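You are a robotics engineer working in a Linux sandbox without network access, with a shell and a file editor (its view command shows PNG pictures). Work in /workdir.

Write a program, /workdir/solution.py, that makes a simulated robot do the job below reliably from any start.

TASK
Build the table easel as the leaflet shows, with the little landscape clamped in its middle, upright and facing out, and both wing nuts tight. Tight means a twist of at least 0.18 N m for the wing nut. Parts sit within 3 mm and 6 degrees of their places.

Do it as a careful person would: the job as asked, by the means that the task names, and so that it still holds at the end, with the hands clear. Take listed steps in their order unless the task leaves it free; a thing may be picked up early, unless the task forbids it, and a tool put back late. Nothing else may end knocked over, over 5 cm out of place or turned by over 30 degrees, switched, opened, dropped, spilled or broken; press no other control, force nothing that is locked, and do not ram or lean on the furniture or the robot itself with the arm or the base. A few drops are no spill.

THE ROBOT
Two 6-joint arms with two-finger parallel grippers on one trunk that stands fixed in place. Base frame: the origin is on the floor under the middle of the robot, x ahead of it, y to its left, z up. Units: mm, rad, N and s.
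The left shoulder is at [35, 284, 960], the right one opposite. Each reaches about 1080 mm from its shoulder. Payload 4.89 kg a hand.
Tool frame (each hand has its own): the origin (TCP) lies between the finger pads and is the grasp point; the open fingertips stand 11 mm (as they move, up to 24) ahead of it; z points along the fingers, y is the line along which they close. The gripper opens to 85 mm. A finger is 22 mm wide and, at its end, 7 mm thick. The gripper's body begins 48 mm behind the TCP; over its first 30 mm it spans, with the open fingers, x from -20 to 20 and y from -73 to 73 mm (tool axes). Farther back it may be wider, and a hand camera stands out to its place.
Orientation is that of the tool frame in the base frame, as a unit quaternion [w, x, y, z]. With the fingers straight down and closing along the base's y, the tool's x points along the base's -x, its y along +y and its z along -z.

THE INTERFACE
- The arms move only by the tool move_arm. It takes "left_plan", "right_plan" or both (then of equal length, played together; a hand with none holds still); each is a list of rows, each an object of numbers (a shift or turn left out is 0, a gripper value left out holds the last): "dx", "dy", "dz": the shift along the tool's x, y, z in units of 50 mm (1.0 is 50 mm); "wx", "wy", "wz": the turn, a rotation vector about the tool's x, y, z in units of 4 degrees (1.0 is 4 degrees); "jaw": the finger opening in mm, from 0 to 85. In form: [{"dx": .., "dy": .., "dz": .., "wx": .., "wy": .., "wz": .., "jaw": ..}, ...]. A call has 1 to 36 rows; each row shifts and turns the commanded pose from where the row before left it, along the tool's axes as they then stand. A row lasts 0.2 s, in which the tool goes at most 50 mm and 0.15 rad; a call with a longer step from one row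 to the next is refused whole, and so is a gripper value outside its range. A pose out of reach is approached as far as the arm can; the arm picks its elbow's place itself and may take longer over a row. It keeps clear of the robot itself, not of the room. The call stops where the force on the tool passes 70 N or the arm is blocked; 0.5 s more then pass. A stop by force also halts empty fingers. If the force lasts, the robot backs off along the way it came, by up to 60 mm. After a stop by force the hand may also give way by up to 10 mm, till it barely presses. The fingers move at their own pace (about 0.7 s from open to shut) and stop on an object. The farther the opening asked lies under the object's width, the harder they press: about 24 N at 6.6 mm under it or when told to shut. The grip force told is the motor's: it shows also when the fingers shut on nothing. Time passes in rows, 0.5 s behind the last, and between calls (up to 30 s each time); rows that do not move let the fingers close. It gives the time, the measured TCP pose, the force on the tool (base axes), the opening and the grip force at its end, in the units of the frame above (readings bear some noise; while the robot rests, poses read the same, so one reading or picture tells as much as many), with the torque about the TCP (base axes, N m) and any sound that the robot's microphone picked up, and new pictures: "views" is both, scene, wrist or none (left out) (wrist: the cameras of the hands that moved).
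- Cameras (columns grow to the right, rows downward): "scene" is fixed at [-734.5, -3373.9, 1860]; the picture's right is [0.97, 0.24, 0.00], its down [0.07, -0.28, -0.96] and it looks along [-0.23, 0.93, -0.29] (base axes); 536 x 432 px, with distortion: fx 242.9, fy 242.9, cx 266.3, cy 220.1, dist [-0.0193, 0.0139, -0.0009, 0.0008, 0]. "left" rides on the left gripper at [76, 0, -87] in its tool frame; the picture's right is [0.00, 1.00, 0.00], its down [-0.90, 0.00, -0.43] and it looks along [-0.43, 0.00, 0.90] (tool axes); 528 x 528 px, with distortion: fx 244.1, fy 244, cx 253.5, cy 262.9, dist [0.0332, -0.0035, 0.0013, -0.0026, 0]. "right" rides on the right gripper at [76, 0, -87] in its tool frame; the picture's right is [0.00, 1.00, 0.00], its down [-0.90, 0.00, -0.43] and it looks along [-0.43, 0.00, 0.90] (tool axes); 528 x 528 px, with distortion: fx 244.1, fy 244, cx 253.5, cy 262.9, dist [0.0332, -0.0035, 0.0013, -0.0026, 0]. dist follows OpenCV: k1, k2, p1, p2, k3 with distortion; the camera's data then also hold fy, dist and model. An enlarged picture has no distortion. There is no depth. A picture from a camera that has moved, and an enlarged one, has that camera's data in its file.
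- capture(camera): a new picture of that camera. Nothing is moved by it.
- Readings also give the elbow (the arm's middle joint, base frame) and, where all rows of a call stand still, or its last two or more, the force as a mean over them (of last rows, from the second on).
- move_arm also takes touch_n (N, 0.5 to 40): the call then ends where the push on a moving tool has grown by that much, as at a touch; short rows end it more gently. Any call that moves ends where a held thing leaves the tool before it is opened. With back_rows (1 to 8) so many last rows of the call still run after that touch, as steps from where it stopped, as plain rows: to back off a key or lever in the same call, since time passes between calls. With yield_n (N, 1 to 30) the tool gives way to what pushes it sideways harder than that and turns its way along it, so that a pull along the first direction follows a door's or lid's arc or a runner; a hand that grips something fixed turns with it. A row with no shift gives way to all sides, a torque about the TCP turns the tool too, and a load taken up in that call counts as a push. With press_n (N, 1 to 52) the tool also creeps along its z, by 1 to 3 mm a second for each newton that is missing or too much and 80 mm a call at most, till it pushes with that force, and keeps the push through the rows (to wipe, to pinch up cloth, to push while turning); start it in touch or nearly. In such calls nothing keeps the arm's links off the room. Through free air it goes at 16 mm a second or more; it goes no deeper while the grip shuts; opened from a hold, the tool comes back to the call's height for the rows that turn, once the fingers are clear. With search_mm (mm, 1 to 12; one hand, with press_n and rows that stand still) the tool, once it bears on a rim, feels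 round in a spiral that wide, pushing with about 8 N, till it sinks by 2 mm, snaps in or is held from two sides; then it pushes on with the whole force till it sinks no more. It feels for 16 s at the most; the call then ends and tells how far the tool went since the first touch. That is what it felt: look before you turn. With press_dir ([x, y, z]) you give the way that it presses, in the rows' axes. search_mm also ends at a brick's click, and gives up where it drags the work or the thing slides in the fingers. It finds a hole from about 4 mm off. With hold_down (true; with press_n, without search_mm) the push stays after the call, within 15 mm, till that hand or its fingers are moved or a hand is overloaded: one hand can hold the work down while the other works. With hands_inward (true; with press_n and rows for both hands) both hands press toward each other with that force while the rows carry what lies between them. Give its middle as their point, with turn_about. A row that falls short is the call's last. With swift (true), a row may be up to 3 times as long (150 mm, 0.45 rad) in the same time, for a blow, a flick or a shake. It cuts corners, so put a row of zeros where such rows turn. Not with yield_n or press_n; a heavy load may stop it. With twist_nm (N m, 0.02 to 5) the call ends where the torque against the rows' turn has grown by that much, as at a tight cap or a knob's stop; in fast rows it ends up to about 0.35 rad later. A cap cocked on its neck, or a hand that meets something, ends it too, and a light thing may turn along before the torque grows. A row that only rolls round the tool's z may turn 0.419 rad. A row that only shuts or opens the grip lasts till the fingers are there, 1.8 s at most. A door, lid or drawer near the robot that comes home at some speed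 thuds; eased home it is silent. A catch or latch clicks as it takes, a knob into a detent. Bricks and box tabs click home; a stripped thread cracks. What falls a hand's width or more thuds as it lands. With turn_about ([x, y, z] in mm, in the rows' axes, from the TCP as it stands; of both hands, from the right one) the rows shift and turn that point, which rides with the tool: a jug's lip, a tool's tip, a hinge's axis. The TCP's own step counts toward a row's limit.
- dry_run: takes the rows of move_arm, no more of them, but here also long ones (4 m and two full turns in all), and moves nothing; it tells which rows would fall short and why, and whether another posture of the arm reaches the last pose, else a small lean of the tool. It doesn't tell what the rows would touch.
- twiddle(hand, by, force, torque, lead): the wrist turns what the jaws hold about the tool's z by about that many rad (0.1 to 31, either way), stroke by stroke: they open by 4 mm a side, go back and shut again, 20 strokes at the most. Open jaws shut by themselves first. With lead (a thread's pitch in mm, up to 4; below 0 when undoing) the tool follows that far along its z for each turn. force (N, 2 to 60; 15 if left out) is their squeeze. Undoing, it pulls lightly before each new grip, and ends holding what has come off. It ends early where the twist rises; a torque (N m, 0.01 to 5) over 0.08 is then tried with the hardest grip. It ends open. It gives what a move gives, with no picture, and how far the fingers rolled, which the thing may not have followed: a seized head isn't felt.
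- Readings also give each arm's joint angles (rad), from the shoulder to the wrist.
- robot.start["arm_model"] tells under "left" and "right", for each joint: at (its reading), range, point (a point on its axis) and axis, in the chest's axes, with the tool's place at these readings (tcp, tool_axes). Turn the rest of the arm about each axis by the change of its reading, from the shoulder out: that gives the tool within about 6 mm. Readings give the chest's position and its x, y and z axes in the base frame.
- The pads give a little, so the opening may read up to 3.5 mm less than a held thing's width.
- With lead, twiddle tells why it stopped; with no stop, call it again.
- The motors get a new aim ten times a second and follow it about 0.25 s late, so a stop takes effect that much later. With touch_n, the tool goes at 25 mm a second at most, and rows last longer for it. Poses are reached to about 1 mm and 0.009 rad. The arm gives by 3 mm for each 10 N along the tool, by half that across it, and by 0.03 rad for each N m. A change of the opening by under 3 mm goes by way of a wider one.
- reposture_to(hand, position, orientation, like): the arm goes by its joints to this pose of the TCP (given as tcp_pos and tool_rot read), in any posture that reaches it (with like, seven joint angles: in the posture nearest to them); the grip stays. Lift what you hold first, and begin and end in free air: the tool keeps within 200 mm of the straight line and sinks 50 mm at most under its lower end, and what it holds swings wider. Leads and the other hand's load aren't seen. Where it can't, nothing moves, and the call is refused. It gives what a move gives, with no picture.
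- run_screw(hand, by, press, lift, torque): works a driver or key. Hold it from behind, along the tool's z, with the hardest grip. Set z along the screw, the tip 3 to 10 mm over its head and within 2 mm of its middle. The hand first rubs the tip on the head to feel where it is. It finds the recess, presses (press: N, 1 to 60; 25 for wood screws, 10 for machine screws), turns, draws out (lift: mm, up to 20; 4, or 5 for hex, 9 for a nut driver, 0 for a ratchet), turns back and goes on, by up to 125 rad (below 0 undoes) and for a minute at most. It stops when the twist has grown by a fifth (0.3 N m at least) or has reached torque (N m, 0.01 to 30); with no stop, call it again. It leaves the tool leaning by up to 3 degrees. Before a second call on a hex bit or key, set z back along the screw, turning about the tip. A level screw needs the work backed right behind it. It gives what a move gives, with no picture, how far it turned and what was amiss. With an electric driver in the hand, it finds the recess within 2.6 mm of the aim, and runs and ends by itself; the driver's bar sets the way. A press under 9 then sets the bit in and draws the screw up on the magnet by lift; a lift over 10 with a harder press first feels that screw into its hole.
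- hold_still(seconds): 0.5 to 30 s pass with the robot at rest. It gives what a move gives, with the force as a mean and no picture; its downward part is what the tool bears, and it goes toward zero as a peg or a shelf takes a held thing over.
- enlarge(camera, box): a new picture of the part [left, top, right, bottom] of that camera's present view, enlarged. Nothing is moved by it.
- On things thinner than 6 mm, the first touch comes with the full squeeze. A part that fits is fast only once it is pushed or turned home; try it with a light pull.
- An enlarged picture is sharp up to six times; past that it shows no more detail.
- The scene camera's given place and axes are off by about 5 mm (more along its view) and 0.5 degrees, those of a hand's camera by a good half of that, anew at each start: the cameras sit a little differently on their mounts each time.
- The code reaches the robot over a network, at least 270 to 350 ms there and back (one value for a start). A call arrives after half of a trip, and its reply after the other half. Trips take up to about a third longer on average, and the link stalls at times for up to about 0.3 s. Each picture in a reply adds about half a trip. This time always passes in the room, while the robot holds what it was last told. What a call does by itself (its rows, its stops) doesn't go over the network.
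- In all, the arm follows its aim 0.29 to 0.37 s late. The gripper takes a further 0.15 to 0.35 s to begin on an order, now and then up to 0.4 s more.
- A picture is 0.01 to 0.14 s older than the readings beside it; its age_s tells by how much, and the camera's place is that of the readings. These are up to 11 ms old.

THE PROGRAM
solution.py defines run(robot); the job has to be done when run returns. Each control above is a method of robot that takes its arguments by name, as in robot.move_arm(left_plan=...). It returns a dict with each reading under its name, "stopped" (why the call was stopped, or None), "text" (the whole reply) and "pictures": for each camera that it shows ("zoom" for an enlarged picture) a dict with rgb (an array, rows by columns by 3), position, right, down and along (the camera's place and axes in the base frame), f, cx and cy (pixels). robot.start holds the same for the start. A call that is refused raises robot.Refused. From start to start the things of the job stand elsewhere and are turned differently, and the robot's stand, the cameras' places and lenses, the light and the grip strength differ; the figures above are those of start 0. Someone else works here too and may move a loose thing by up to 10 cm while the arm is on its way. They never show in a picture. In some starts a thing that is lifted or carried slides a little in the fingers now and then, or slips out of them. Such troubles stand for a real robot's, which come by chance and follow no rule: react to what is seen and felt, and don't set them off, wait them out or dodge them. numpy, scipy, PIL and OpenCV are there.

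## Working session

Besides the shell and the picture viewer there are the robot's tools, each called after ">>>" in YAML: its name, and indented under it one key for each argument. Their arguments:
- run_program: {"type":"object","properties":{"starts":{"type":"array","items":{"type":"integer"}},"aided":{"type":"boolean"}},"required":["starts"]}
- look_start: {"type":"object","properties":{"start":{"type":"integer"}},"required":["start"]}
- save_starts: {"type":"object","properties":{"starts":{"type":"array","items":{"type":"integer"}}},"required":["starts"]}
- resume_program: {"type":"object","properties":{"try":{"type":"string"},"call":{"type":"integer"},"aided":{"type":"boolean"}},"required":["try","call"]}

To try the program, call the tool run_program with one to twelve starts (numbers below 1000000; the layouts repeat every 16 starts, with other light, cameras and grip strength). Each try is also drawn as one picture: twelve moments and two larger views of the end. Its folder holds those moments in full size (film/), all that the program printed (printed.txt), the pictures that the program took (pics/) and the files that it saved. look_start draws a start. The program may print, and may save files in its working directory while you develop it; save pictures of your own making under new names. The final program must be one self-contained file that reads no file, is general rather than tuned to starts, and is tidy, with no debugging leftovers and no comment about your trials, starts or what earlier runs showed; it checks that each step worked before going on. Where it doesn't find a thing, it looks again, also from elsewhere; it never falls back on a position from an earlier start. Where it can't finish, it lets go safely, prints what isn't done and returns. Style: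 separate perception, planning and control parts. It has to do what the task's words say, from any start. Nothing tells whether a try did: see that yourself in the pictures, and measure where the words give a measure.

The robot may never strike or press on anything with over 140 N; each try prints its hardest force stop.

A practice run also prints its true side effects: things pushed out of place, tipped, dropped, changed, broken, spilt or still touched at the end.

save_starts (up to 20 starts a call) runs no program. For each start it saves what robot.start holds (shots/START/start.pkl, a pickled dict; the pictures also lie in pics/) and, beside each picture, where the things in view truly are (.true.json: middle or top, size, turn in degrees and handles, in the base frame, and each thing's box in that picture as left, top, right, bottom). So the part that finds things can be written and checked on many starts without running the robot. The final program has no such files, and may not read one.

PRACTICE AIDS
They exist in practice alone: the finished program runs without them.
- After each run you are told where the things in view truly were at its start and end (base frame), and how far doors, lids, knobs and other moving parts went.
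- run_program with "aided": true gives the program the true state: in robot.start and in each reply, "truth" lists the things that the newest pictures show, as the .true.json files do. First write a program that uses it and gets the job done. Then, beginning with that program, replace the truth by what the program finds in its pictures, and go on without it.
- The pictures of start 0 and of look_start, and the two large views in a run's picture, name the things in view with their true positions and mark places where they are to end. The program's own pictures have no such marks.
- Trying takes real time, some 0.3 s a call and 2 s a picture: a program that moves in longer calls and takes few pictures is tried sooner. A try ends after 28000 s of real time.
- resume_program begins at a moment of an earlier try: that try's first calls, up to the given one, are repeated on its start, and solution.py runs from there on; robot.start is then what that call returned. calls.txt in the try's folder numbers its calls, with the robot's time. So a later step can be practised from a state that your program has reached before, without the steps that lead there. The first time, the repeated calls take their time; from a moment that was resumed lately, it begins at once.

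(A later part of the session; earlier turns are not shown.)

>>> run_program:
  starts: [131,132,134,135,136,137,138,139,141,142,143,144]
  aided: true

```text
start 131: the program ran to its end; ended at 383 s after 144 calls; force stops 0; side effects: none; picture: runs/043_start131/film.png
truly, at the start (base frame, mm): easel base middle [541.0, -512.0, 741.0], turned 94.0 degrees; easel upright middle [406.0, -341.0, 727.0], turned -90.0 degrees; easel upright middle [364.0, -264.0, 727.0], turned -87.0 degrees; dark easel ledge middle [341.0, -492.0, 735.0], turned -100.0 degrees; little landscape middle [547.0, -777.0, 791.0], turned -72.0 degrees; pale easel clamp middle [437.0, -741.0, 732.0], turned -93.0 degrees; head rail middle [311.0, -695.0, 727.0], turned 86.0 degrees; wing nut middle [371.0, -705.0, 729.0], turned 122.0 degrees; leaflet middle [757.0, -455.0, 853.0], turned -91.0 degrees; canvas holder middle [547.0, -777.0, 730.0], turned -72.0 degrees
truly, at the end (base frame, mm): easel base middle [541.0, -515.0, 741.0], turned 95.0 degrees; easel upright middle [536.0, -460.0, 859.0], turned -85.0 degrees; easel upright middle [546.0, -570.0, 859.0], turned -85.0 degrees; dark easel ledge middle [532.0, -516.0, 797.0], turned -85.0 degrees; little landscape middle [388.0, -535.0, 736.0], turned -85.0 degrees; pale easel clamp middle [437.0, -741.0, 732.0], turned -93.0 degrees; head rail middle [311.0, -695.0, 727.0], turned 86.0 degrees; wing nut middle [371.0, -705.0, 729.0], turned 122.0 degrees; canvas holder middle [547.0, -777.0, 730.0], turned -72.0 degrees; orange oil study middle [386.0, -978.0, 776.0], turned -90.0 degrees; green oil study middle [422.0, -978.0, 776.0], turned -90.0 degrees; fittings board middle [289.0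, -963.0, 728.0], turned -90.0 degrees; purple oil study middle [458.0, -978.0, 776.0], turned -90.0 degrees; red oil study middle [494.0, -978.0, 776.0], turned -90.0 degrees; drying holder middle [474.0, -978.0, 731.0], turned -90.0 degrees; blue oil study middle [530.0, -978.0, 776.0], turned -90.0 degrees
the canvas slipped out of the fingers
[[388.0, -535.0, 736.0], -85.0, 97, [720.0, 752.0]]
calls 144 cpu 47 real 364

start 132: the program ran to its end; ended at 335 s after 121 calls; force stops 0; side effects: none; picture: runs/043_start132/film.png
truly, at the start (base frame, mm): easel base middle [745.0, 93.0, 741.0], turned -142.0 degrees; easel upright middle [511.0, 83.0, 727.0], turned -46.0 degrees; easel upright middle [499.0, 175.0, 727.0], turned -43.0 degrees; dark easel ledge middle [643.0, -38.0, 735.0], turned -44.0 degrees; little landscape middle [899.0, -91.0, 791.0], turned -32.0 degrees; pale easel clamp middle [845.0, -157.0, 732.0], turned -51.0 degrees; head rail middle [761.0, -217.0, 727.0], turned -47.0 degrees; wing nut middle [685.0, -292.0, 729.0], turned 22.0 degrees; leaflet middle [868.0, 288.0, 853.0], turned -45.0 degrees; brass thumb nut middle [829.0, -349.0, 735.0], turned -45.0 degrees; brass thumb nut middle [866.0, -387.0, 735.0], turned -45.0 degrees; fittings board middle [885.0, -406.0, 728.0], turned -45.0 degrees; canvas holder middle [899.0, -91.0, 730.0], turned -32.0 degrees; orange oil study middle [965.0, -348.0, 776.0], turned -45.0 degrees; green oil study middle [990.0, -322.0, 776.0], turned -45.0 degrees; purple oil study middle [1015.0, -297.0, 776.0], turned -45.0 degrees
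truly, at the end (base frame, mm): easel base middle [744.0, 91.0, 741.0], turned -142.0 degrees; easel upright middle [701.0, 57.0, 859.0], turned -142.0 degrees; easel upright middle [788.0, 125.0, 859.0], turned -142.0 degrees; dark easel ledge middle [739.0, 97.0, 797.0], turned -142.0 degrees; little landscape middle [900.0, -91.0, 791.0], turned -32.0 degrees; pale easel clamp middle [845.0, -157.0, 732.0], turned -51.0 degrees; head rail middle [761.0, -217.0, 727.0], turned -47.0 degrees; wing nut middle [912.0, -10.0, 729.0], turned 118.0 degrees; wing nut middle [685.0, -292.0, 729.0], turned 22.0 degrees; canvas holder middle [899.0, -91.0, 730.0], turned -32.0 degrees; purple oil study middle [1015.0, -297.0, 776.0], turned -45.0 degrees; green oil study middle [990.0, -322.0, 776.0], turned -45.0 degrees; red oil study middle [1041.0, -272.0, 776.0], turned -45.0 degrees; orange oil study middle [965.0, -348.0, 776.0], turned -45.0 degrees; blue oil study middle [1066.0, -246.0, 776.0], turned -45.0 degrees; yellow oil study middle [1092.0, -221.0, 776.0], turned -45.0 degrees
the canvas slipped out of the fingers
[[900.0, -91.0, 791.0], -32.0, 0, [726.0, 856.0]]
calls 121 cpu 44 real 335

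start 134: the program ran to its end; ended at 299 s after 94 calls; force stops 0; side effects: none; picture: runs/043_start134/film.png
truly, at the start (base frame, mm): easel base middle [700.0, 43.0, 741.0], turned -49.0 degrees; easel upright middle [522.0, 101.0, 727.0], turned -47.0 degrees; easel upright middle [511.0, 196.0, 727.0], turned -50.0 degrees; dark easel ledge middle [570.0, -55.0, 735.0], turned -52.0 degrees; little landscape middle [909.0, -76.0, 791.0], turned -26.0 degrees; pale easel clamp middle [791.0, -173.0, 732.0], turned -44.0 degrees; head rail middle [719.0, -232.0, 727.0], turned 144.0 degrees; wing nut middle [563.0, -169.0, 729.0], turned 2.0 degrees; wing nut middle [867.0, -304.0, 729.0], turned -24.0 degrees; leaflet middle [905.0, 209.0, 853.0], turned -57.0 degrees; brass thumb nut middle [829.0, -349.0, 735.0], turned -45.0 degrees; brass thumb nut middle [866.0, -386.0, 735.0], turned -45.0 degrees; fittings board middle [885.0, -406.0, 728.0], turned -45.0 degrees
truly, at the end (base frame, mm): easel base middle [700.0, 45.0, 741.0], turned -48.0 degrees; easel upright middle [736.0, 4.0, 859.0], turned 132.0 degrees; easel upright middle [663.0, 86.0, 859.0], turned 132.0 degrees; dark easel ledge middle [570.0, -55.0, 735.0], turned -52.0 degrees; little landscape middle [909.0, -76.0, 791.0], turned -26.0 degrees; pale easel clamp middle [791.0, -173.0, 732.0], turned -44.0 degrees; head rail middle [719.0, -232.0, 727.0], turned 144.0 degrees; wing nut middle [563.0, -169.0, 729.0], turned 2.0 degrees; wing nut middle [867.0, -304.0, 729.0], turned -24.0 degrees; canvas holder middle [909.0, -76.0, 730.0], turned -26.0 degrees; leaflet middle [905.0, 209.0, 853.0], turned -57.0 degrees
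no hand can get at the ledge
no hand can get at the ledge
no hand can get at the ledge
no hand can get at the ledge
no hand can get at the ledge
no hand can get at the ledge
<run_path>.Trouble: the ledge could not be mounted
calls 94 cpu 95 real 364

start 135: the program ran to its end; ended at 291 s after 106 calls; force stops 0; side effects: none; picture: runs/043_start135/film.png
truly, at the start (base frame, mm): easel base middle [684.0, 38.0, 741.0], turned -51.0 degrees; easel upright middle [552.0, 127.0, 727.0], turned -45.0 degrees; easel upright middle [523.0, 215.0, 727.0], turned -51.0 degrees; dark easel ledge middle [469.0, -66.0, 735.0], turned -45.0 degrees; little landscape middle [910.0, -63.0, 791.0], turned -44.0 degrees; pale easel clamp middle [857.0, -172.0, 732.0], turned -61.0 degrees; head rail middle [695.0, -171.0, 727.0], turned -141.0 degrees; wing nut middle [555.0, -13.0, 729.0], turned -41.0 degrees; wing nut middle [775.0, -228.0, 729.0], turned -28.0 degrees; brass thumb nut middle [829.0, -349.0, 735.0], turned -45.0 degrees; brass thumb nut middle [866.0, -386.0, 735.0], turned -45.0 degrees; orange oil study middle [965.0, -348.0, 776.0], turned -45.0 degrees; fittings board middle [885.0, -406.0, 728.0], turned -45.0 degrees; fibre washer middle [903.0, -423.0, 739.0], turned -45.0 degrees; green oil study middle [990.0, -322.0, 776.0], turned -45.0 degrees; purple oil study middle [1016.0, -297.0, 776.0], turned -45.0 degrees
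truly, at the end (base frame, mm): easel base middle [683.0, 38.0, 741.0], turned -52.0 degrees; easel upright middle [717.0, -5.0, 859.0], turned -52.0 degrees; easel upright middle [649.0, 81.0, 859.0], turned -52.0 degrees; dark easel ledge middle [677.0, 33.0, 797.0], turned -52.0 degrees; little landscape middle [816.0, -101.0, 808.0], turned -44.0 degrees; pale easel clamp middle [857.0, -172.0, 732.0], turned -61.0 degrees; head rail middle [695.0, -171.0, 727.0], turned -141.0 degrees; wing nut middle [555.0, -13.0, 729.0], turned -41.0 degrees; wing nut middle [775.0, -228.0, 729.0], turned -28.0 degrees; canvas holder middle [910.0, -63.0, 730.0], turned -44.0 degrees; purple oil study middle [1016.0, -297.0, 776.0], turned -45.0 degrees; green oil study middle [990.0, -322.0, 776.0], turned -45.0 degrees; red oil study middle [1041.0, -271.0, 776.0], turned -45.0 degrees; orange oil study middle [965.0, -348.0, 776.0], turned -45.0 degrees; blue oil study middle [1066.0, -246.0, 776.0], turned -45.0 degrees; leaflet middle [908.0, 180.0, 853.0], turned -37.0 degrees
the canvas slipped out of the fingers
[[816.0, -101.0, 808.0], -44.0, 5, [735.0, 881.0]]
calls 106 cpu 39 real 301

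start 136: the program ran to its end; ended at 329 s after 116 calls; force stops 0; side effects: none; picture: runs/043_start136/film.png
truly, at the start (base frame, mm): easel base middle [524.0, -506.0, 741.0], turned -91.0 degrees; easel upright middle [448.0, -367.0, 727.0], turned -90.0 degrees; easel upright middle [481.0, -297.0, 727.0], turned -99.0 degrees; dark easel ledge middle [325.0, -508.0, 735.0], turned 108.0 degrees; little landscape middle [578.0, -719.0, 791.0], turned -89.0 degrees; pale easel clamp middle [474.0, -724.0, 732.0], turned 87.0 degrees; head rail middle [377.0, -763.0, 727.0], turned -99.0 degrees; wing nut middle [316.0, -820.0, 729.0], turned 18.0 degrees; wing nut middle [302.0, -720.0, 729.0], turned 124.0 degrees; brass thumb nut middle [339.0, -936.0, 735.0], turned -90.0 degrees; brass thumb nut middle [339.0, -883.0, 735.0], turned -90.0 degrees; fibre washer middle [339.0, -988.0, 739.0], turned -90.0 degrees; fittings board middle [339.0, -963.0, 728.0], turned -90.0 degrees; fibre washer middle [339.0, -1038.0, 739.0], turned -90.0 degrees; orange oil study middle [436.0, -978.0, 776.0], turned -90.0 degrees; green oil study middle [472.0, -978.0, 776.0], turned -90.0 degrees
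truly, at the end (base frame, mm): easel base middle [526.0, -507.0, 741.0], turned -90.0 degrees; easel upright middle [525.0, -562.0, 859.0], turned 90.0 degrees; easel upright middle [526.0, -452.0, 859.0], turned -90.0 degrees; dark easel ledge middle [517.0, -507.0, 797.0], turned -90.0 degrees; little landscape middle [641.0, -677.0, 746.0], turned -88.0 degrees; pale easel clamp middle [474.0, -724.0, 732.0], turned 87.0 degrees; head rail middle [377.0, -763.0, 727.0], turned -99.0 degrees; canvas holder middle [578.0, -719.0, 730.0], turned -89.0 degrees; leaflet middle [775.0, -478.0, 853.0], turned -78.0 degrees; blue oil study middle [580.0, -978.0, 776.0], turned -90.0 degrees; red oil study middle [544.0, -978.0, 776.0], turned -90.0 degrees; yellow oil study middle [616.0, -978.0, 776.0], turned -90.0 degrees; purple oil study middle [508.0, -978.0, 776.0], turned -90.0 degrees; green oil study middle [472.0, -978.0, 776.0], turned -90.0 degrees; orange oil study middle [436.0, -978.0, 776.0], turned -90.0 degrees; drying holder middle [524.0, -978.0, 731.0], turned -90.0 degrees
the canvas slipped out of the fingers
[[641.0, -677.0, 746.0], -88.0, 106, [720.0, 772.0]]
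calls 116 cpu 40 real 320

start 137: the program ran to its end; ended at 298 s after 104 calls; force stops 0; side effects: none; picture: runs/043_start137/film.png
truly, at the start (base frame, mm): easel base middle [682.0, 34.0, 741.0], turned 31.0 degrees; easel upright middle [520.0, 90.0, 727.0], turned -42.0 degrees; easel upright middle [493.0, 147.0, 727.0], turned -44.0 degrees; dark easel ledge middle [545.0, -105.0, 735.0], turned -42.0 degrees; little landscape middle [934.0, -91.0, 791.0], turned -39.0 degrees; pale easel clamp middle [860.0, -176.0, 732.0], turned 126.0 degrees; head rail middle [780.0, -218.0, 727.0], turned -47.0 degrees; wing nut middle [719.0, -319.0, 729.0], turned -54.0 degrees; wing nut middle [652.0, -208.0, 729.0], turned 111.0 degrees; leaflet middle [874.0, 175.0, 853.0], turned -45.0 degrees; brass thumb nut middle [829.0, -349.0, 735.0], turned -45.0 degrees; brass thumb nut middle [866.0, -386.0, 735.0], turned -45.0 degrees; fittings board middle [885.0, -406.0, 728.0], turned -45.0 degrees; fibre washer middle [903.0, -423.0, 739.0], turned -45.0 degrees; orange oil study middle [965.0, -348.0, 776.0], turned -45.0 degrees
truly, at the end (base frame, mm): easel base middle [687.0, 36.0, 741.0], turned 31.0 degrees; easel upright middle [734.0, 64.0, 859.0], turned 31.0 degrees; easel upright middle [640.0, 7.0, 859.0], turned 31.0 degrees; dark easel ledge middle [683.0, 43.0, 797.0], turned -149.0 degrees; little landscape middle [371.0, -15.0, 728.0], turned -122.0 degrees; pale easel clamp middle [860.0, -176.0, 732.0], turned 126.0 degrees; head rail middle [780.0, -218.0, 727.0], turned -47.0 degrees; wing nut middle [719.0, -319.0, 729.0], turned -54.0 degrees; wing nut middle [652.0, -208.0, 729.0], turned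 111.0 degrees
the canvas slipped out of the fingers
[[371.0, -15.0, 728.0], -122.0, 90, [720.0, 736.0]]
calls 104 cpu 43 real 327

start 138: the program ran to its end; ended at 416 s after 140 calls; force stops 0; side effects: none; picture: runs/043_start138/film.png
truly, at the start (base frame, mm): easel base middle [691.0, 38.0, 741.0], turned -36.0 degrees; easel upright middle [544.0, 121.0, 727.0], turned -46.0 degrees; easel upright middle [544.0, 223.0, 727.0], turned -41.0 degrees; dark easel ledge middle [555.0, -95.0, 735.0], turned 140.0 degrees; little landscape middle [930.0, -62.0, 791.0], turned -38.0 degrees; pale easel clamp middle [812.0, -142.0, 732.0], turned -45.0 degrees; head rail middle [777.0, -249.0, 727.0], turned -65.0 degrees; wing nut middle [835.0, -64.0, 729.0], turned -88.0 degrees; wing nut middle [656.0, -246.0, 729.0], turned 67.0 degrees; brass thumb nut middle [829.0, -349.0, 735.0], turned -45.0 degrees; leaflet middle [904.0, 210.0, 853.0], turned -42.0 degrees; brass thumb nut middle [866.0, -386.0, 735.0], turned -45.0 degrees; fittings board middle [885.0, -406.0, 728.0], turned -45.0 degrees; fibre washer middle [903.0, -423.0, 739.0], turned -45.0 degrees; orange oil study middle [965.0, -348.0, 776.0], turned -45.0 degrees
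truly, at the end (base frame, mm): easel base middle [691.0, 39.0, 741.0], turned -35.0 degrees; easel upright middle [646.0, 70.0, 859.0], turned -35.0 degrees; easel upright middle [736.0, 7.0, 859.0], turned 145.0 degrees; dark easel ledge middle [686.0, 32.0, 797.0], turned -35.0 degrees; little landscape middle [865.0, -97.0, 751.0], turned 3.0 degrees; pale easel clamp middle [812.0, -142.0, 732.0], turned -45.0 degrees; head rail middle [777.0, -249.0, 727.0], turned -65.0 degrees; wing nut middle [818.0, -50.0, 727.0], turned -142.0 degrees; wing nut middle [656.0, -246.0, 729.0], turned 67.0 degrees; orange oil study middle [965.0, -348.0, 776.0], turned -45.0 degrees; green oil study middle [990.0, -322.0, 776.0], turned -45.0 degrees; purple oil study middle [1016.0, -297.0, 776.0], turned -45.0 degrees; brass thumb nut middle [829.0, -349.0, 735.0], turned -45.0 degrees; red oil study middle [1041.0, -271.0, 776.0], turned -45.0 degrees; brass thumb nut middle [866.0, -386.0, 735.0], turned -45.0 degrees; blue oil study middle [1066.0, -246.0, 776.0], turned -45.0 degrees
the upright slipped out of the fingers
the canvas slipped out of the fingers
[[865.0, -97.0, 751.0], 3.0, 89, [740.0, 762.0]]
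calls 140 cpu 47 real 374

start 139: the program ran to its end; ended at 372 s after 133 calls; force stops 0; side effects: none; picture: runs/043_start139/film.png
truly, at the start (base frame, mm): easel base middle [449.0, -446.0, 741.0], turned -88.0 degrees; easel upright middle [401.0, -296.0, 727.0], turned -89.0 degrees; easel upright middle [460.0, -232.0, 727.0], turned -89.0 degrees; dark easel ledge middle [245.0, -440.0, 735.0], turned -88.0 degrees; little landscape middle [596.0, -621.0, 791.0], turned -80.0 degrees; pale easel clamp middle [458.0, -716.0, 732.0], turned -76.0 degrees; head rail middle [317.0, -714.0, 727.0], turned -104.0 degrees; wing nut middle [319.0, -595.0, 729.0], turned 161.0 degrees; wing nut middle [231.0, -733.0, 729.0], turned 144.0 degrees; fibre washer middle [289.0, -938.0, 739.0], turned -90.0 degrees; brass thumb nut middle [289.0, -886.0, 735.0], turned -90.0 degrees; fibre washer middle [289.0, -988.0, 739.0], turned -90.0 degrees; orange oil study middle [386.0, -928.0, 776.0], turned -90.0 degrees; fittings board middle [289.0, -913.0, 728.0], turned -90.0 degrees; brass thumb nut middle [289.0, -833.0, 735.0], turned -90.0 degrees; green oil study middle [422.0, -928.0, 776.0], turned -90.0 degrees
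truly, at the end (base frame, mm): easel base middle [452.0, -447.0, 741.0], turned -87.0 degrees; easel upright middle [449.0, -392.0, 859.0], turned -87.0 degrees; easel upright middle [455.0, -502.0, 859.0], turned 93.0 degrees; dark easel ledge middle [444.0, -448.0, 797.0], turned -87.0 degrees; little landscape middle [300.0, -464.0, 736.0], turned -87.0 degrees; pale easel clamp middle [458.0, -716.0, 732.0], turned -76.0 degrees; head rail middle [317.0, -714.0, 727.0], turned -104.0 degrees; wing nut middle [319.0, -595.0, 729.0], turned 161.0 degrees; fittings board middle [289.0, -913.0, 728.0], turned -90.0 degrees; orange oil study middle [386.0, -928.0, 776.0], turned -90.0 degrees; canvas holder middle [596.0, -621.0, 730.0], turned -80.0 degrees; green oil study middle [422.0, -928.0, 776.0], turned -90.0 degrees; purple oil study middle [458.0, -928.0, 776.0], turned -90.0 degrees
the canvas slipped out of the fingers
[[300.0, -464.0, 736.0], -87.0, 98, [720.0, 753.0]]
calls 133 cpu 48 real 377

start 141: the program ran to its end; ended at 391 s after 136 calls; force stops 0; side effects: none; picture: runs/043_start141/film.png
truly, at the start (base frame, mm): easel base middle [706.0, 46.0, 741.0], turned 32.0 degrees; easel upright middle [560.0, 125.0, 727.0], turned -43.0 degrees; easel upright middle [445.0, 139.0, 727.0], turned -46.0 degrees; dark easel ledge middle [582.0, -123.0, 735.0], turned -41.0 degrees; little landscape middle [942.0, -65.0, 791.0], turned -33.0 degrees; pale easel clamp middle [825.0, -162.0, 732.0], turned -46.0 degrees; head rail middle [745.0, -244.0, 727.0], turned -49.0 degrees; wing nut middle [704.0, -284.0, 729.0], turned -158.0 degrees; wing nut middle [751.0, -368.0, 729.0], turned -27.0 degrees; leaflet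 middle [875.0, 244.0, 853.0], turned -40.0 degrees; brass thumb nut middle [829.0, -349.0, 735.0], turned -45.0 degrees; brass thumb nut middle [866.0, -386.0, 735.0], turned -45.0 degrees; fittings board middle [885.0, -406.0, 728.0], turned -45.0 degrees; fibre washer middle [903.0, -423.0, 739.0], turned -45.0 degrees; orange oil study middle [965.0, -348.0, 776.0], turned -45.0 degrees; green oil study middle [990.0, -322.0, 776.0], turned -45.0 degrees
truly, at the end (base frame, mm): easel base middle [707.0, 48.0, 741.0], turned 32.0 degrees; easel upright middle [660.0, 19.0, 859.0], turned 32.0 degrees; easel upright middle [753.0, 78.0, 859.0], turned -148.0 degrees; dark easel ledge middle [702.0, 56.0, 797.0], turned -148.0 degrees; little landscape middle [942.0, -64.0, 791.0], turned -32.0 degrees; pale easel clamp middle [825.0, -162.0, 732.0], turned -46.0 degrees; head rail middle [745.0, -244.0, 727.0], turned -49.0 degrees; purple oil study middle [1016.0, -297.0, 776.0], turned -45.0 degrees; green oil study middle [990.0, -322.0, 776.0], turned -45.0 degrees; red oil study middle [1041.0, -271.0, 776.0], turned -45.0 degrees; orange oil study middle [965.0, -348.0, 776.0], turned -45.0 degrees; canvas holder middle [943.0, -64.0, 730.0], turned -32.0 degrees; blue oil study middle [1066.0, -246.0, 776.0], turned -45.0 degrees; yellow oil study middle [1092.0, -220.0, 776.0], turned -45.0 degrees; drying holder middle [1027.0, -285.0, 731.0], turned -45.0 degrees; fittings board middle [885.0, -406.0, 728.0], turned -45.0 degrees
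the upright slipped out of the fingers
the canvas slipped out of the fingers
[[942.0, -64.0, 791.0], -32.0, 0, [726.0, 856.0]]
calls 136 cpu 45 real 355

start 142: the program ran to its end; ended at 490 s after 191 calls; force stops 0; side effects: none; picture: runs/043_start142/film.png
truly, at the start (base frame, mm): easel base middle [425.0, -508.0, 741.0], turned 104.0 degrees; easel upright middle [370.0, -347.0, 727.0], turned -90.0 degrees; easel upright middle [315.0, -295.0, 727.0], turned -91.0 degrees; dark easel ledge middle [262.0, -606.0, 735.0], turned -90.0 degrees; little landscape middle [484.0, -735.0, 791.0], turned -90.0 degrees; pale easel clamp middle [365.0, -787.0, 732.0], turned -116.0 degrees; wing nut middle [188.0, -663.0, 729.0], turned 102.0 degrees; wing nut middle [183.0, -767.0, 729.0], turned -65.0 degrees; brass thumb nut middle [239.0, -936.0, 735.0], turned -90.0 degrees; brass thumb nut middle [239.0, -883.0, 735.0], turned -90.0 degrees; orange oil study middle [336.0, -978.0, 776.0], turned -90.0 degrees; fibre washer middle [239.0, -988.0, 739.0], turned -90.0 degrees; fittings board middle [239.0, -963.0, 728.0], turned -90.0 degrees; green oil study middle [372.0, -978.0, 776.0], turned -90.0 degrees; fibre washer middle [239.0, -1038.0, 739.0], turned -90.0 degrees; purple oil study middle [408.0, -978.0, 776.0], turned -90.0 degrees
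truly, at the end (base frame, mm): easel base middle [427.0, -512.0, 741.0], turned 104.0 degrees; easel upright middle [440.0, -565.0, 859.0], turned 104.0 degrees; easel upright middle [413.0, -458.0, 859.0], turned 104.0 degrees; dark easel ledge middle [418.0, -514.0, 797.0], turned -76.0 degrees; little landscape middle [572.0, -680.0, 744.0], turned -90.0 degrees; pale easel clamp middle [365.0, -787.0, 732.0], turned -116.0 degrees; head rail middle [550.0, -734.0, 727.0], turned 97.0 degrees; wing nut middle [188.0, -663.0, 729.0], turned 102.0 degrees; canvas holder middle [512.0, -756.0, 753.0], turned -89.0 degrees; leaflet middle [725.0, -513.0, 853.0], turned -87.0 degrees; yellow oil study middle [516.0, -978.0, 776.0], turned -90.0 degrees; blue oil study middle [480.0, -978.0, 776.0], turned -90.0 degrees; red oil study middle [444.0, -978.0, 776.0], turned -90.0 degrees; purple oil study middle [408.0, -978.0, 776.0], turned -90.0 degrees; green oil study middle [372.0, -978.0, 776.0], turned -90.0 degrees; drying holder middle [424.0, -978.0, 731.0], turned -90.0 degrees
the upright slipped out of the fingers
the upright is lost
the canvas slipped out of the fingers
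[[572.0, -680.0, 744.0], -90.0, 102, [720.0, 768.0]]
calls 191 cpu 59 real 418

start 143: the program ran to its end; ended at 336 s after 108 calls; force stops 0; side effects: none; picture: runs/043_start143/film.png
truly, at the start (base frame, mm): easel base middle [476.0, -500.0, 741.0], turned -90.0 degrees; easel upright middle [415.0, -353.0, 727.0], turned -88.0 degrees; easel upright middle [402.0, -277.0, 727.0], turned -87.0 degrees; dark easel ledge middle [283.0, -529.0, 735.0], turned -69.0 degrees; little landscape middle [568.0, -762.0, 791.0], turned -81.0 degrees; pale easel clamp middle [457.0, -715.0, 732.0], turned -116.0 degrees; head rail middle [237.0, -752.0, 727.0], turned 79.0 degrees; wing nut middle [335.0, -742.0, 729.0], turned -59.0 degrees; wing nut middle [426.0, -839.0, 729.0], turned -103.0 degrees; brass thumb nut middle [289.0, -936.0, 735.0], turned -90.0 degrees; brass thumb nut middle [289.0, -883.0, 735.0], turned -90.0 degrees; fibre washer middle [289.0, -988.0, 739.0], turned -90.0 degrees; fittings board middle [289.0, -963.0, 728.0], turned -90.0 degrees; orange oil study middle [386.0, -978.0, 776.0], turned -90.0 degrees; fibre washer middle [289.0, -1038.0, 739.0], turned -90.0 degrees; green oil study middle [422.0, -978.0, 776.0], turned -90.0 degrees
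truly, at the end (base frame, mm): easel base middle [476.0, -502.0, 741.0], turned -90.0 degrees; easel upright middle [476.0, -447.0, 859.0], turned 90.0 degrees; easel upright middle [476.0, -556.0, 859.0], turned 90.0 degrees; dark easel ledge middle [283.0, -529.0, 735.0], turned -69.0 degrees; little landscape middle [568.0, -762.0, 791.0], turned -81.0 degrees; pale easel clamp middle [457.0, -715.0, 732.0], turned -116.0 degrees; head rail middle [237.0, -752.0, 727.0], turned 79.0 degrees; wing nut middle [335.0, -742.0, 729.0], turned -59.0 degrees; canvas holder middle [568.0, -762.0, 730.0], turned -81.0 degrees; leaflet middle [769.0, -496.0, 853.0], turned -92.0 degrees; orange oil study middle [386.0, -978.0, 776.0], turned -90.0 degrees; green oil study middle [422.0, -978.0, 776.0], turned -90.0 degrees
no hand can get at the ledge
no hand can get at the ledge
no hand can get at the ledge
no hand can get at the ledge
no hand can get at the ledge
no hand can get at the ledge
<run_path>.Trouble: the ledge could not be mounted
calls 108 cpu 104 real 389

start 144: the program ran to its end; ended at 310 s after 112 calls; force stops 0; side effects: none; picture: runs/043_start144/film.png
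truly, at the start (base frame, mm): easel base middle [694.0, 40.0, 741.0], turned -40.0 degrees; easel upright middle [537.0, 112.0, 727.0], turned -49.0 degrees; easel upright middle [448.0, 138.0, 727.0], turned -44.0 degrees; dark easel ledge middle [562.0, -71.0, 735.0], turned -30.0 degrees; little landscape middle [897.0, -72.0, 791.0], turned -56.0 degrees; pale easel clamp middle [802.0, -156.0, 732.0], turned -43.0 degrees; head rail middle [703.0, -225.0, 727.0], turned -51.0 degrees; wing nut middle [898.0, -264.0, 729.0], turned 57.0 degrees; wing nut middle [902.0, -197.0, 729.0], turned 46.0 degrees; leaflet middle [886.0, 231.0, 853.0], turned -47.0 degrees; brass thumb nut middle [829.0, -349.0, 735.0], turned -45.0 degrees; brass thumb nut middle [866.0, -387.0, 735.0], turned -45.0 degrees; fibre washer middle [903.0, -424.0, 739.0], turned -45.0 degrees; fittings board middle [885.0, -406.0, 728.0], turned -45.0 degrees; orange oil study middle [965.0, -348.0, 776.0], turned -45.0 degrees; green oil study middle [990.0, -322.0, 776.0], turned -45.0 degrees
truly, at the end (base frame, mm): easel base middle [695.0, 40.0, 741.0], turned -39.0 degrees; easel upright middle [652.0, 75.0, 859.0], turned -39.0 degrees; easel upright middle [738.0, 5.0, 859.0], turned -39.0 degrees; dark easel ledge middle [689.0, 33.0, 797.0], turned -39.0 degrees; little landscape middle [899.0, -75.0, 791.0], turned -56.0 degrees; pale easel clamp middle [802.0, -156.0, 732.0], turned -43.0 degrees; head rail middle [703.0, -225.0, 727.0], turned -51.0 degrees; wing nut middle [898.0, -264.0, 729.0], turned 57.0 degrees; wing nut middle [902.0, -197.0, 729.0], turned 46.0 degrees; canvas holder middle [897.0, -72.0, 730.0], turned -56.0 degrees; brass thumb nut middle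 [829.0, -349.0, 735.0], turned -45.0 degrees; orange oil study middle [965.0, -348.0, 776.0], turned -45.0 degrees; green oil study middle [990.0, -322.0, 776.0], turned -45.0 degrees; purple oil study middle [1015.0, -297.0, 776.0], turned -45.0 degrees; brass thumb nut middle [866.0, -387.0, 735.0], turned -45.0 degrees; red oil study middle [1041.0, -272.0, 776.0], turned -45.0 degrees
the canvas slipped out of the fingers
[[899.0, -75.0, 791.0], -56.0, 0, [726.0, 856.0]]
calls 112 cpu 45 real 323
```

```bash
cd /workdir; cat src/a_geometry.py src/b_kit.py
```

```text
import collections
import functools
import itertools
import math

import cv2
import numpy as np
from numpy.linalg import inv
from scipy import ndimage
from scipy.spatial import ConvexHull, cKDTree
from scipy.spatial.transform import Rotation

# ======================================================================================
# Geometry. Poses are 4 x 4 matrices, lengths are in mm, angles in degrees unless noted.
# ======================================================================================

UP = np.array([0.0, 0.0, 1.0])
DEG = math.pi / 180


def shift(x=0.0, y=0.0, z=0.0):
    pose = np.eye(4)
    pose[:3, 3] = x, y, z
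    return pose


def raised(pose, height):
    return shift(z=height) @ pose


def twist_pose(twist):
    """Pose from a shift (mm) and a rotation vector (rad)."""
    pose = shift(*twist[:3])
    pose[:3, :3] = cv2.Rodrigues(np.asarray(twist[3:], float))[0]
    return pose


def pose_twist(pose):
    return np.r_[pose[:3, 3], Rotation.from_matrix(pose[:3, :3]).as_rotvec()]


def turn(axis, degrees):
    twist = np.zeros(6)
    twist[3 + "xyz".index(axis)] = degrees * DEG
    return twist_pose(twist)


def apply(pose, points):
    return np.asarray(points, float) @ pose[:3, :3].T + pose[:3, 3]


def pose_from_axes(axes, origin):
    """Pose with these (slightly rounded) x, y and z axes."""
    u, _, vt = np.linalg.svd(np.array(axes, float).T)
    pose = shift(*origin)
    pose[:3, :3] = u @ vt
    return pose


def unit(v):
    return v / np.maximum(np.linalg.norm(v, axis=-1, keepdims=True), 1e-9)


def heading(pose):
    return math.atan2(pose[1, 0], pose[0, 0]) / DEG


def lean(pose):
    """Angle between the pose's z axis and the vertical."""
    return math.acos(np.clip(pose[2, 2], -1, 1)) / DEG


def pose_slant(tool):
    """Angle between the fingers and straight down."""
    return 180 - lean(tool)


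def first(pair):
    return pair[0]


def gap_between(a, b):
    """Distance and angle between two poses."""
    twist = pose_twist(inv(a) @ b)
    return np.linalg.norm(twist[:3]), np.linalg.norm(twist[3:]) / DEG


def box_corners(xs, ys, zs):
    return np.array(list(itertools.product(xs, ys, zs)), float)


def circle(centre, radius, count=16):
    a = (np.arange(count) + 0.5) * 2 * math.pi / count
    return np.c_[np.cos(a), np.sin(a), 0 * a] * radius + centre


class Solid:
    """A convex body, as the planes n . x + d <= 0."""

    def __init__(self, corners):
        self.corners = np.asarray(corners, float)
        self.planes = np.unique(ConvexHull(self.corners).equations.round(6), axis=0)

    def clearance(self, points):
        """A lower bound of each point's distance; below zero inside."""
        return (points @ self.planes[:, :3].T + self.planes[:, 3]).max(axis=-1)

    def hides(self, points, eye, margin):
        """Which lines of sight pass through the body, grown by the margin."""
        at_point = points @ self.planes[:, :3].T + self.planes[:, 3] - margin
        at_eye = self.planes[:, :3] @ eye + self.planes[:, 3] - margin
        with np.errstate(divide="ignore", invalid="ignore"):
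            crossing = at_point / (at_point - at_eye)
        enter = np.where(at_point > 0, np.where(at_eye > 0, 2.0, crossing), 0.0).max(axis=1)
        leave = np.where((at_point <= 0) & (at_eye > 0), crossing, 1.0).min(axis=1)
        return enter < leave


class Shape:
    """A thing's convex solids, and the edges and round outlines that show in pictures."""

    def __init__(self, spacing=3.0):
        self.spacing = spacing
        self.solids, self.rods = [], []
        self.points, self.tangents = np.zeros((0, 3)), np.zeros((0, 3))
        self.weights = np.zeros(0)
        self.corners = self.low = self.high = None

    def solid(self, corners):
        self.solids.append(Solid(corners))
        self.corners = np.vstack([solid.corners for solid in self.solids])
        self.low, self.high = self.corners.min(axis=0), self.corners.max(axis=0)

    def line(self, a, b, weight=1.0, spacing=None):
        a, b = np.array(a, float), np.array(b, float)
        count = max(1, round(np.linalg.norm(b - a) / (spacing or self.spacing)))
        along = (np.arange(count)[:, None] + 1) / (count + 1)
        self.points = np.vstack([self.points, a + along * (b - a)])
        self.tangents = np.vstack([self.tangents, np.tile(unit(b - a), (count, 1))])
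        self.weights = np.r_[self.weights, np.full(count, weight)]

    def loop(self, corners, weight=1.0, spacing=None):
        for a, b in zip(corners, np.roll(corners, -1, axis=0)):
            self.line(a, b, weight, spacing)

    def tube(self, first, second, weight=1.0):
        """The edges of a prism or frustum between two like polygons."""
        self.loop(first, weight)
        self.loop(second, weight)
        for a, b in zip(first, second):
            self.line(a, b, weight)

    def rod(self, a, b, radius, count):
        """The outline of a cylinder, which depends on where it is seen from."""
        a, b = np.array(a, float), np.array(b, float)
        along = (np.arange(count)[:, None] + 0.5) / count
        self.rods.append((a + along * (b - a), unit(b - a), radius))

    def outline(self, eye):
        """Edge points, tangents and weights that the shape itself leaves in view."""
        points, tangents, weights = [self.points], [self.tangents], [self.weights]
        for centres, axis, radius in self.rods:
            side = unit(np.cross(axis, centres - eye)) * radius
            points += [centres + side, centres - side]
            tangents.append(np.tile(axis, (2 * len(centres), 1)))
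            weights.append(np.ones(2 * len(centres)))
        points, tangents, weights = map(np.concatenate, (points, tangents, weights))
        seen = ~self.hides(points, eye, -0.3)
        return points[seen], tangents[seen], weights[seen]

    def hides(self, points, eye, margin):
        hidden = np.zeros(len(points), bool)
        for solid in self.solids:
            hidden |= solid.hides(points, eye, margin)
        return hidden


# ======================================================================================
# The kit. Each part's frame has x along its length, y to the easel's back, z up and its
# origin under its middle. Seats are the parts' places in the frame of the base.
# ======================================================================================

POST_X = 55.0            # mortises, holes and studs lie this far from the middle
BASE_TOP = 42.0
MORTISE_FLOOR = 6.0
SHOULDER = 245.0         # heights along an upright, from its foot
STUD_TIP = 267.0
PIN_TOP = 55.5
LEDGE_HOLE_Y, LEDGE_TOP, GROOVE_FLOOR = 8.5, 30.0, 16.0
LIP = (-26.4, -19.8)
CLAMP_HOLE_Y, CLAMP_GROOVE, CLAMP_TOP = 10.5, 7.0, 24.0
CANVAS_Y, CANVAS_TOP, CANVAS_LENGTH, CANVAS_DEPTH = -19.6, 130.0, 180.0, 16.0
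HOLDER_FLOOR, HOLDER_TOP = 6.0, 20.0
RAIL_TOP = 14.0
HUB = 15.0
WINGSPAN = 39.0
THREAD_PITCH = 1.0


def rectangle(x, y, z, length, width):
    return np.array([[x + i * length / 2, y + j * width / 2, z] for i, j in ((-1, -1), (1, -1), (1, 1), (-1, 1))])


def section(profile, x):
    return np.array([[x, y, z] for y, z in profile], float)


def block_shape(length, width, height, across=3.0):
    """A block whose edges across its width have a spacing of their own."""
    shape = Shape()
    low, high = rectangle(0, 0, 0.3, length, width), rectangle(0, 0, height, length, width)
    for k in range(4):
        shape.line(low[k], high[k])
        for face in low, high:
            shape.line(face[k - 1], face[k], spacing=None if k % 2 else across)
    shape.solid(np.vstack([low, high]))
    return shape


def base_shape():
    shape = Shape()
    profile = [(-89.8, 1.0), (-89.8, 16.2), (-35.6, 41.6), (35.6, 41.6), (89.8, 16.2), (89.8, 1.0)]
    for side in (-1, 1):
        inner, outer = section(profile, side * 78.3), section(profile, side * 103.9)
        shape.solid(np.vstack([inner, outer]))
        shape.loop(inner)
        shape.loop(outer)
        for corner in (0, 1, 4, 5):
            shape.line(inner[corner], outer[corner])
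        shape.loop(rectangle(side * POST_X, 0, BASE_TOP, 20.6, 14.5), spacing=1.5)
        for z in (1.0, BASE_TOP):
            shape.line((-78, side * 20, z), (78, side * 20, z))
    shape.solid(box_corners((-78.3, 78.3), (-20, 20), (1.0, BASE_TOP)))
    return shape


def upright_shape():
    shape = Shape(4.0)
    foot, neck = rectangle(0, 0, 0, 20, 13.9), rectangle(0, 0, SHOULDER - 8.2, 20, 13.9)
    top = rectangle(0, 0, SHOULDER - 0.2, 14.5, 8.7)
    shape.loop(foot, spacing=1.2)
    shape.loop(top, spacing=1.2)
    for low, middle, high in zip(foot, neck, top):
        shape.line(low, middle)
        shape.line(middle, high, spacing=1.2)
    shape.solid(np.vstack([foot, neck, top]))
    shape.rod((0, 0, SHOULDER + 1), (0, 0, STUD_TIP - 1.5), 2.85, 14)
    shape.loop(circle((0, 0, STUD_TIP - 0.3), 2.4, 12))
    shape.solid(np.vstack([circle((0, 0, z), 2.7, 8) for z in (SHOULDER, STUD_TIP - 0.5)]))
    for side in (-1, 1):
        shape.rod((side * 10.5, 0, PIN_TOP - 3), (side * 15, 0, PIN_TOP - 3), 2.95, 5)
    return shape


def grooved_shape(length, height, groove, floor, hole_y):
    """A bar with two holes and a groove, which opens upward if its floor is the higher half's."""
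    shape = Shape()
    rim, back = (height, 0.5) if floor > height / 2 else (0.5, height)
    front, rear = groove
    profile = [(-26.4, back), (-26.4, rim), (front, rim), (front, floor),
               (rear, floor), (rear, rim), (26.4, rim), (26.4, back)]
    ends = (-length / 2, length / 2)
    shape.tube(section(profile, ends[0]), section(profile, ends[1]))
    for ys, z in (((-26.4, front), rim), ((-26.4, 26.4), floor), ((rear, 26.4), rim)):
        shape.solid(box_corners(ends, ys, (back, z)))
    for side, z in itertools.product((-1, 1), (0.5, height)):
        shape.loop(rectangle(side * POST_X, hole_y, z, 21.4, 15.0), spacing=1.5)
    return shape


def rail_shape():
    shape = block_shape(149.7, 23.8, RAIL_TOP)
    for side, z in itertools.product((-1, 1), (0.3, RAIL_TOP)):
        shape.loop(circle((side * POST_X, 0, z), 4.2))
    return shape


def stud_shape():
    """What shows of an upright above the rail, about the point where it comes out."""
    shape, tip = Shape(), STUD_TIP - SHOULDER - RAIL_TOP
    shape.rod((0, 0, 0.5), (0, 0, tip - 1.5), 2.9, 10)
    shape.loop(circle((0, 0, tip), 1.95, 24))
    shape.loop(circle((0, 0, tip - 1.0), 2.9, 24), 0.6)
    shape.solid(np.vstack([circle((0, 0, z), 1.9, 8) for z in (0.0, tip - 0.5)]))
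    return shape


def nut_shape():
    shape = Shape(1.5)
    shape.solid(np.vstack([circle((0, 0, z), 7.45) for z in (0.5, 10.8)]))
    shape.rod((0, 0, 1), (0, 0, 10), 7.45, 5)
    for z, radius, count in ((0.7, 7.45, 20), (10.8, 7.2, 20), (10.8, 3.45, 12)):
        shape.loop(circle((0, 0, z), radius, count))
    wing = [(7.2, 4.2), (12.0, 5.7), (19.4, 13.0), (17.6, 18.9), (12.1, 18.9), (4.9, 10.8)]
    for side in (-1, 1):
        faces = [np.array([[side * x, y, z] for x, z in wing]) for y in (-1.6, 1.6)]
        shape.solid(np.vstack(faces))
        for face, k in itertools.product(faces, range(5)):
            shape.line(face[k], face[k + 1])
        for k in (2, 3, 4):
            shape.line(faces[0][k], faces[1][k])
    return shape


def holder_shape():
    shape = Shape()
    for side in (-1, 1):
        low, high = (rectangle(0, side * 17.5, z, 90, 17) for z in (0.5, HOLDER_TOP))
        shape.tube(low, high)
        shape.solid(np.vstack([low, high]))
    return shape


def leaflet_shape():
    shape = Shape(8.0)
    profile = [(-96, 0), (0, 265), (96, 0)]
    left, right = section(profile, -210), section(profile, 210)
    shape.solid(np.vstack([left, right]))
    shape.loop([left[0], right[0], right[1], left[1]])
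    return shape


SHAPES = {
    "base": base_shape(),
    "upright": upright_shape(),
    "ledge": grooved_shape(199.8, LEDGE_TOP, (LIP[1], -2.4), GROOVE_FLOOR, LEDGE_HOLE_Y),
    "canvas": block_shape(179.4, 15.9, CANVAS_TOP - 0.5, 1.2),
    "clamp": grooved_shape(149.8, CLAMP_TOP, (-18.5, 0.3), CLAMP_GROOVE, CLAMP_HOLE_Y),
    "rail": rail_shape(),
    "stud": stud_shape(),
    "nut": nut_shape(),
    "holder": holder_shape(),
    "leaflet": leaflet_shape(),
}

LEDGE_Z = MORTISE_FLOOR + PIN_TOP
CANVAS_Z = LEDGE_Z + GROOVE_FLOOR
RAIL_Z = MORTISE_FLOOR + SHOULDER
STUD_Z = MORTISE_FLOOR + STUD_TIP
SEATS = {
    "upright": [shift(side * POST_X, 0, MORTISE_FLOOR) for side in (-1, 1)],
    "ledge": [shift(0, -LEDGE_HOLE_Y, LEDGE_Z)],
    "canvas": [shift(0, CANVAS_Y, CANVAS_Z)],
    "clamp": [shift(0, -CLAMP_HOLE_Y, CANVAS_Z + CANVAS_TOP - CLAMP_GROOVE)],
    "rail": [shift(0, 0, RAIL_Z)],
    "nut": [shift(side * POST_X, 0, RAIL_Z + RAIL_TOP) for side in (-1, 1)],
}


def resting(kind, turned):
    """The pose in which a part, turned so, rests on the table about a point under its middle."""
    corners = apply(turned, SHAPES[kind].corners)
    return shift(*-(corners.min(axis=0) + corners.max(axis=0))[:2] / 2, -corners[:, 2].min()) @ turned


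def bar_rests(kind, rolls):
    """A bar rolled over by these angles, and standing on either end."""
    return [resting(kind, turned) for turned in [turn("x", roll) for roll in rolls] + [turn("y", 90), turn("y", -90)]]


# How each thing may rest on the table: as it should, and toppled.
RESTS = {kind: [np.eye(4)] for kind in SHAPES}
RESTS["upright"] = [shift(0, SHOULDER / 2, 7) @ turn("x", 90)]
RESTS["canvas"] += [shift(z=HOLDER_FLOOR), shift(z=HOLDER_TOP)]
TOPPLED = collections.defaultdict(list, {
    "ledge": bar_rests("ledge", (180, 90, -90)),
    "clamp": bar_rests("clamp", (180, 90, -90)),
    "rail": bar_rests("rail", (90,)),
    "nut": [resting("nut", turn("x", tilt) @ turn("z", roll)) for tilt, roll in ((90, 16.5), (90, -16.5), (126, 0))],
})
ONE_SIDED = ("upright", "ledge", "canvas", "clamp")


def nearest_rest(kind, pose):
    return max(RESTS[kind] + TOPPLED[kind], key=lambda rest: rest[2, :3] @ pose[2, :3])


def is_propped(kind, pose):
    """Whether a part in this pose has one end clearly off the table."""
    tilt = lean(pose @ inv(nearest_rest(kind, pose)))
    return tilt * DEG * np.ptp(SHAPES[kind].corners, axis=0).max() > 7.0


def settled(kind, pose, table=0.0):
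    """The pose in which a part comes to rest on the table when it is let go in this one."""
    rest = nearest_rest(kind, pose)
    frame = pose @ inv(rest)
    return shift(*frame[:2, 3], table) @ turn("z", heading(frame)) @ rest
```

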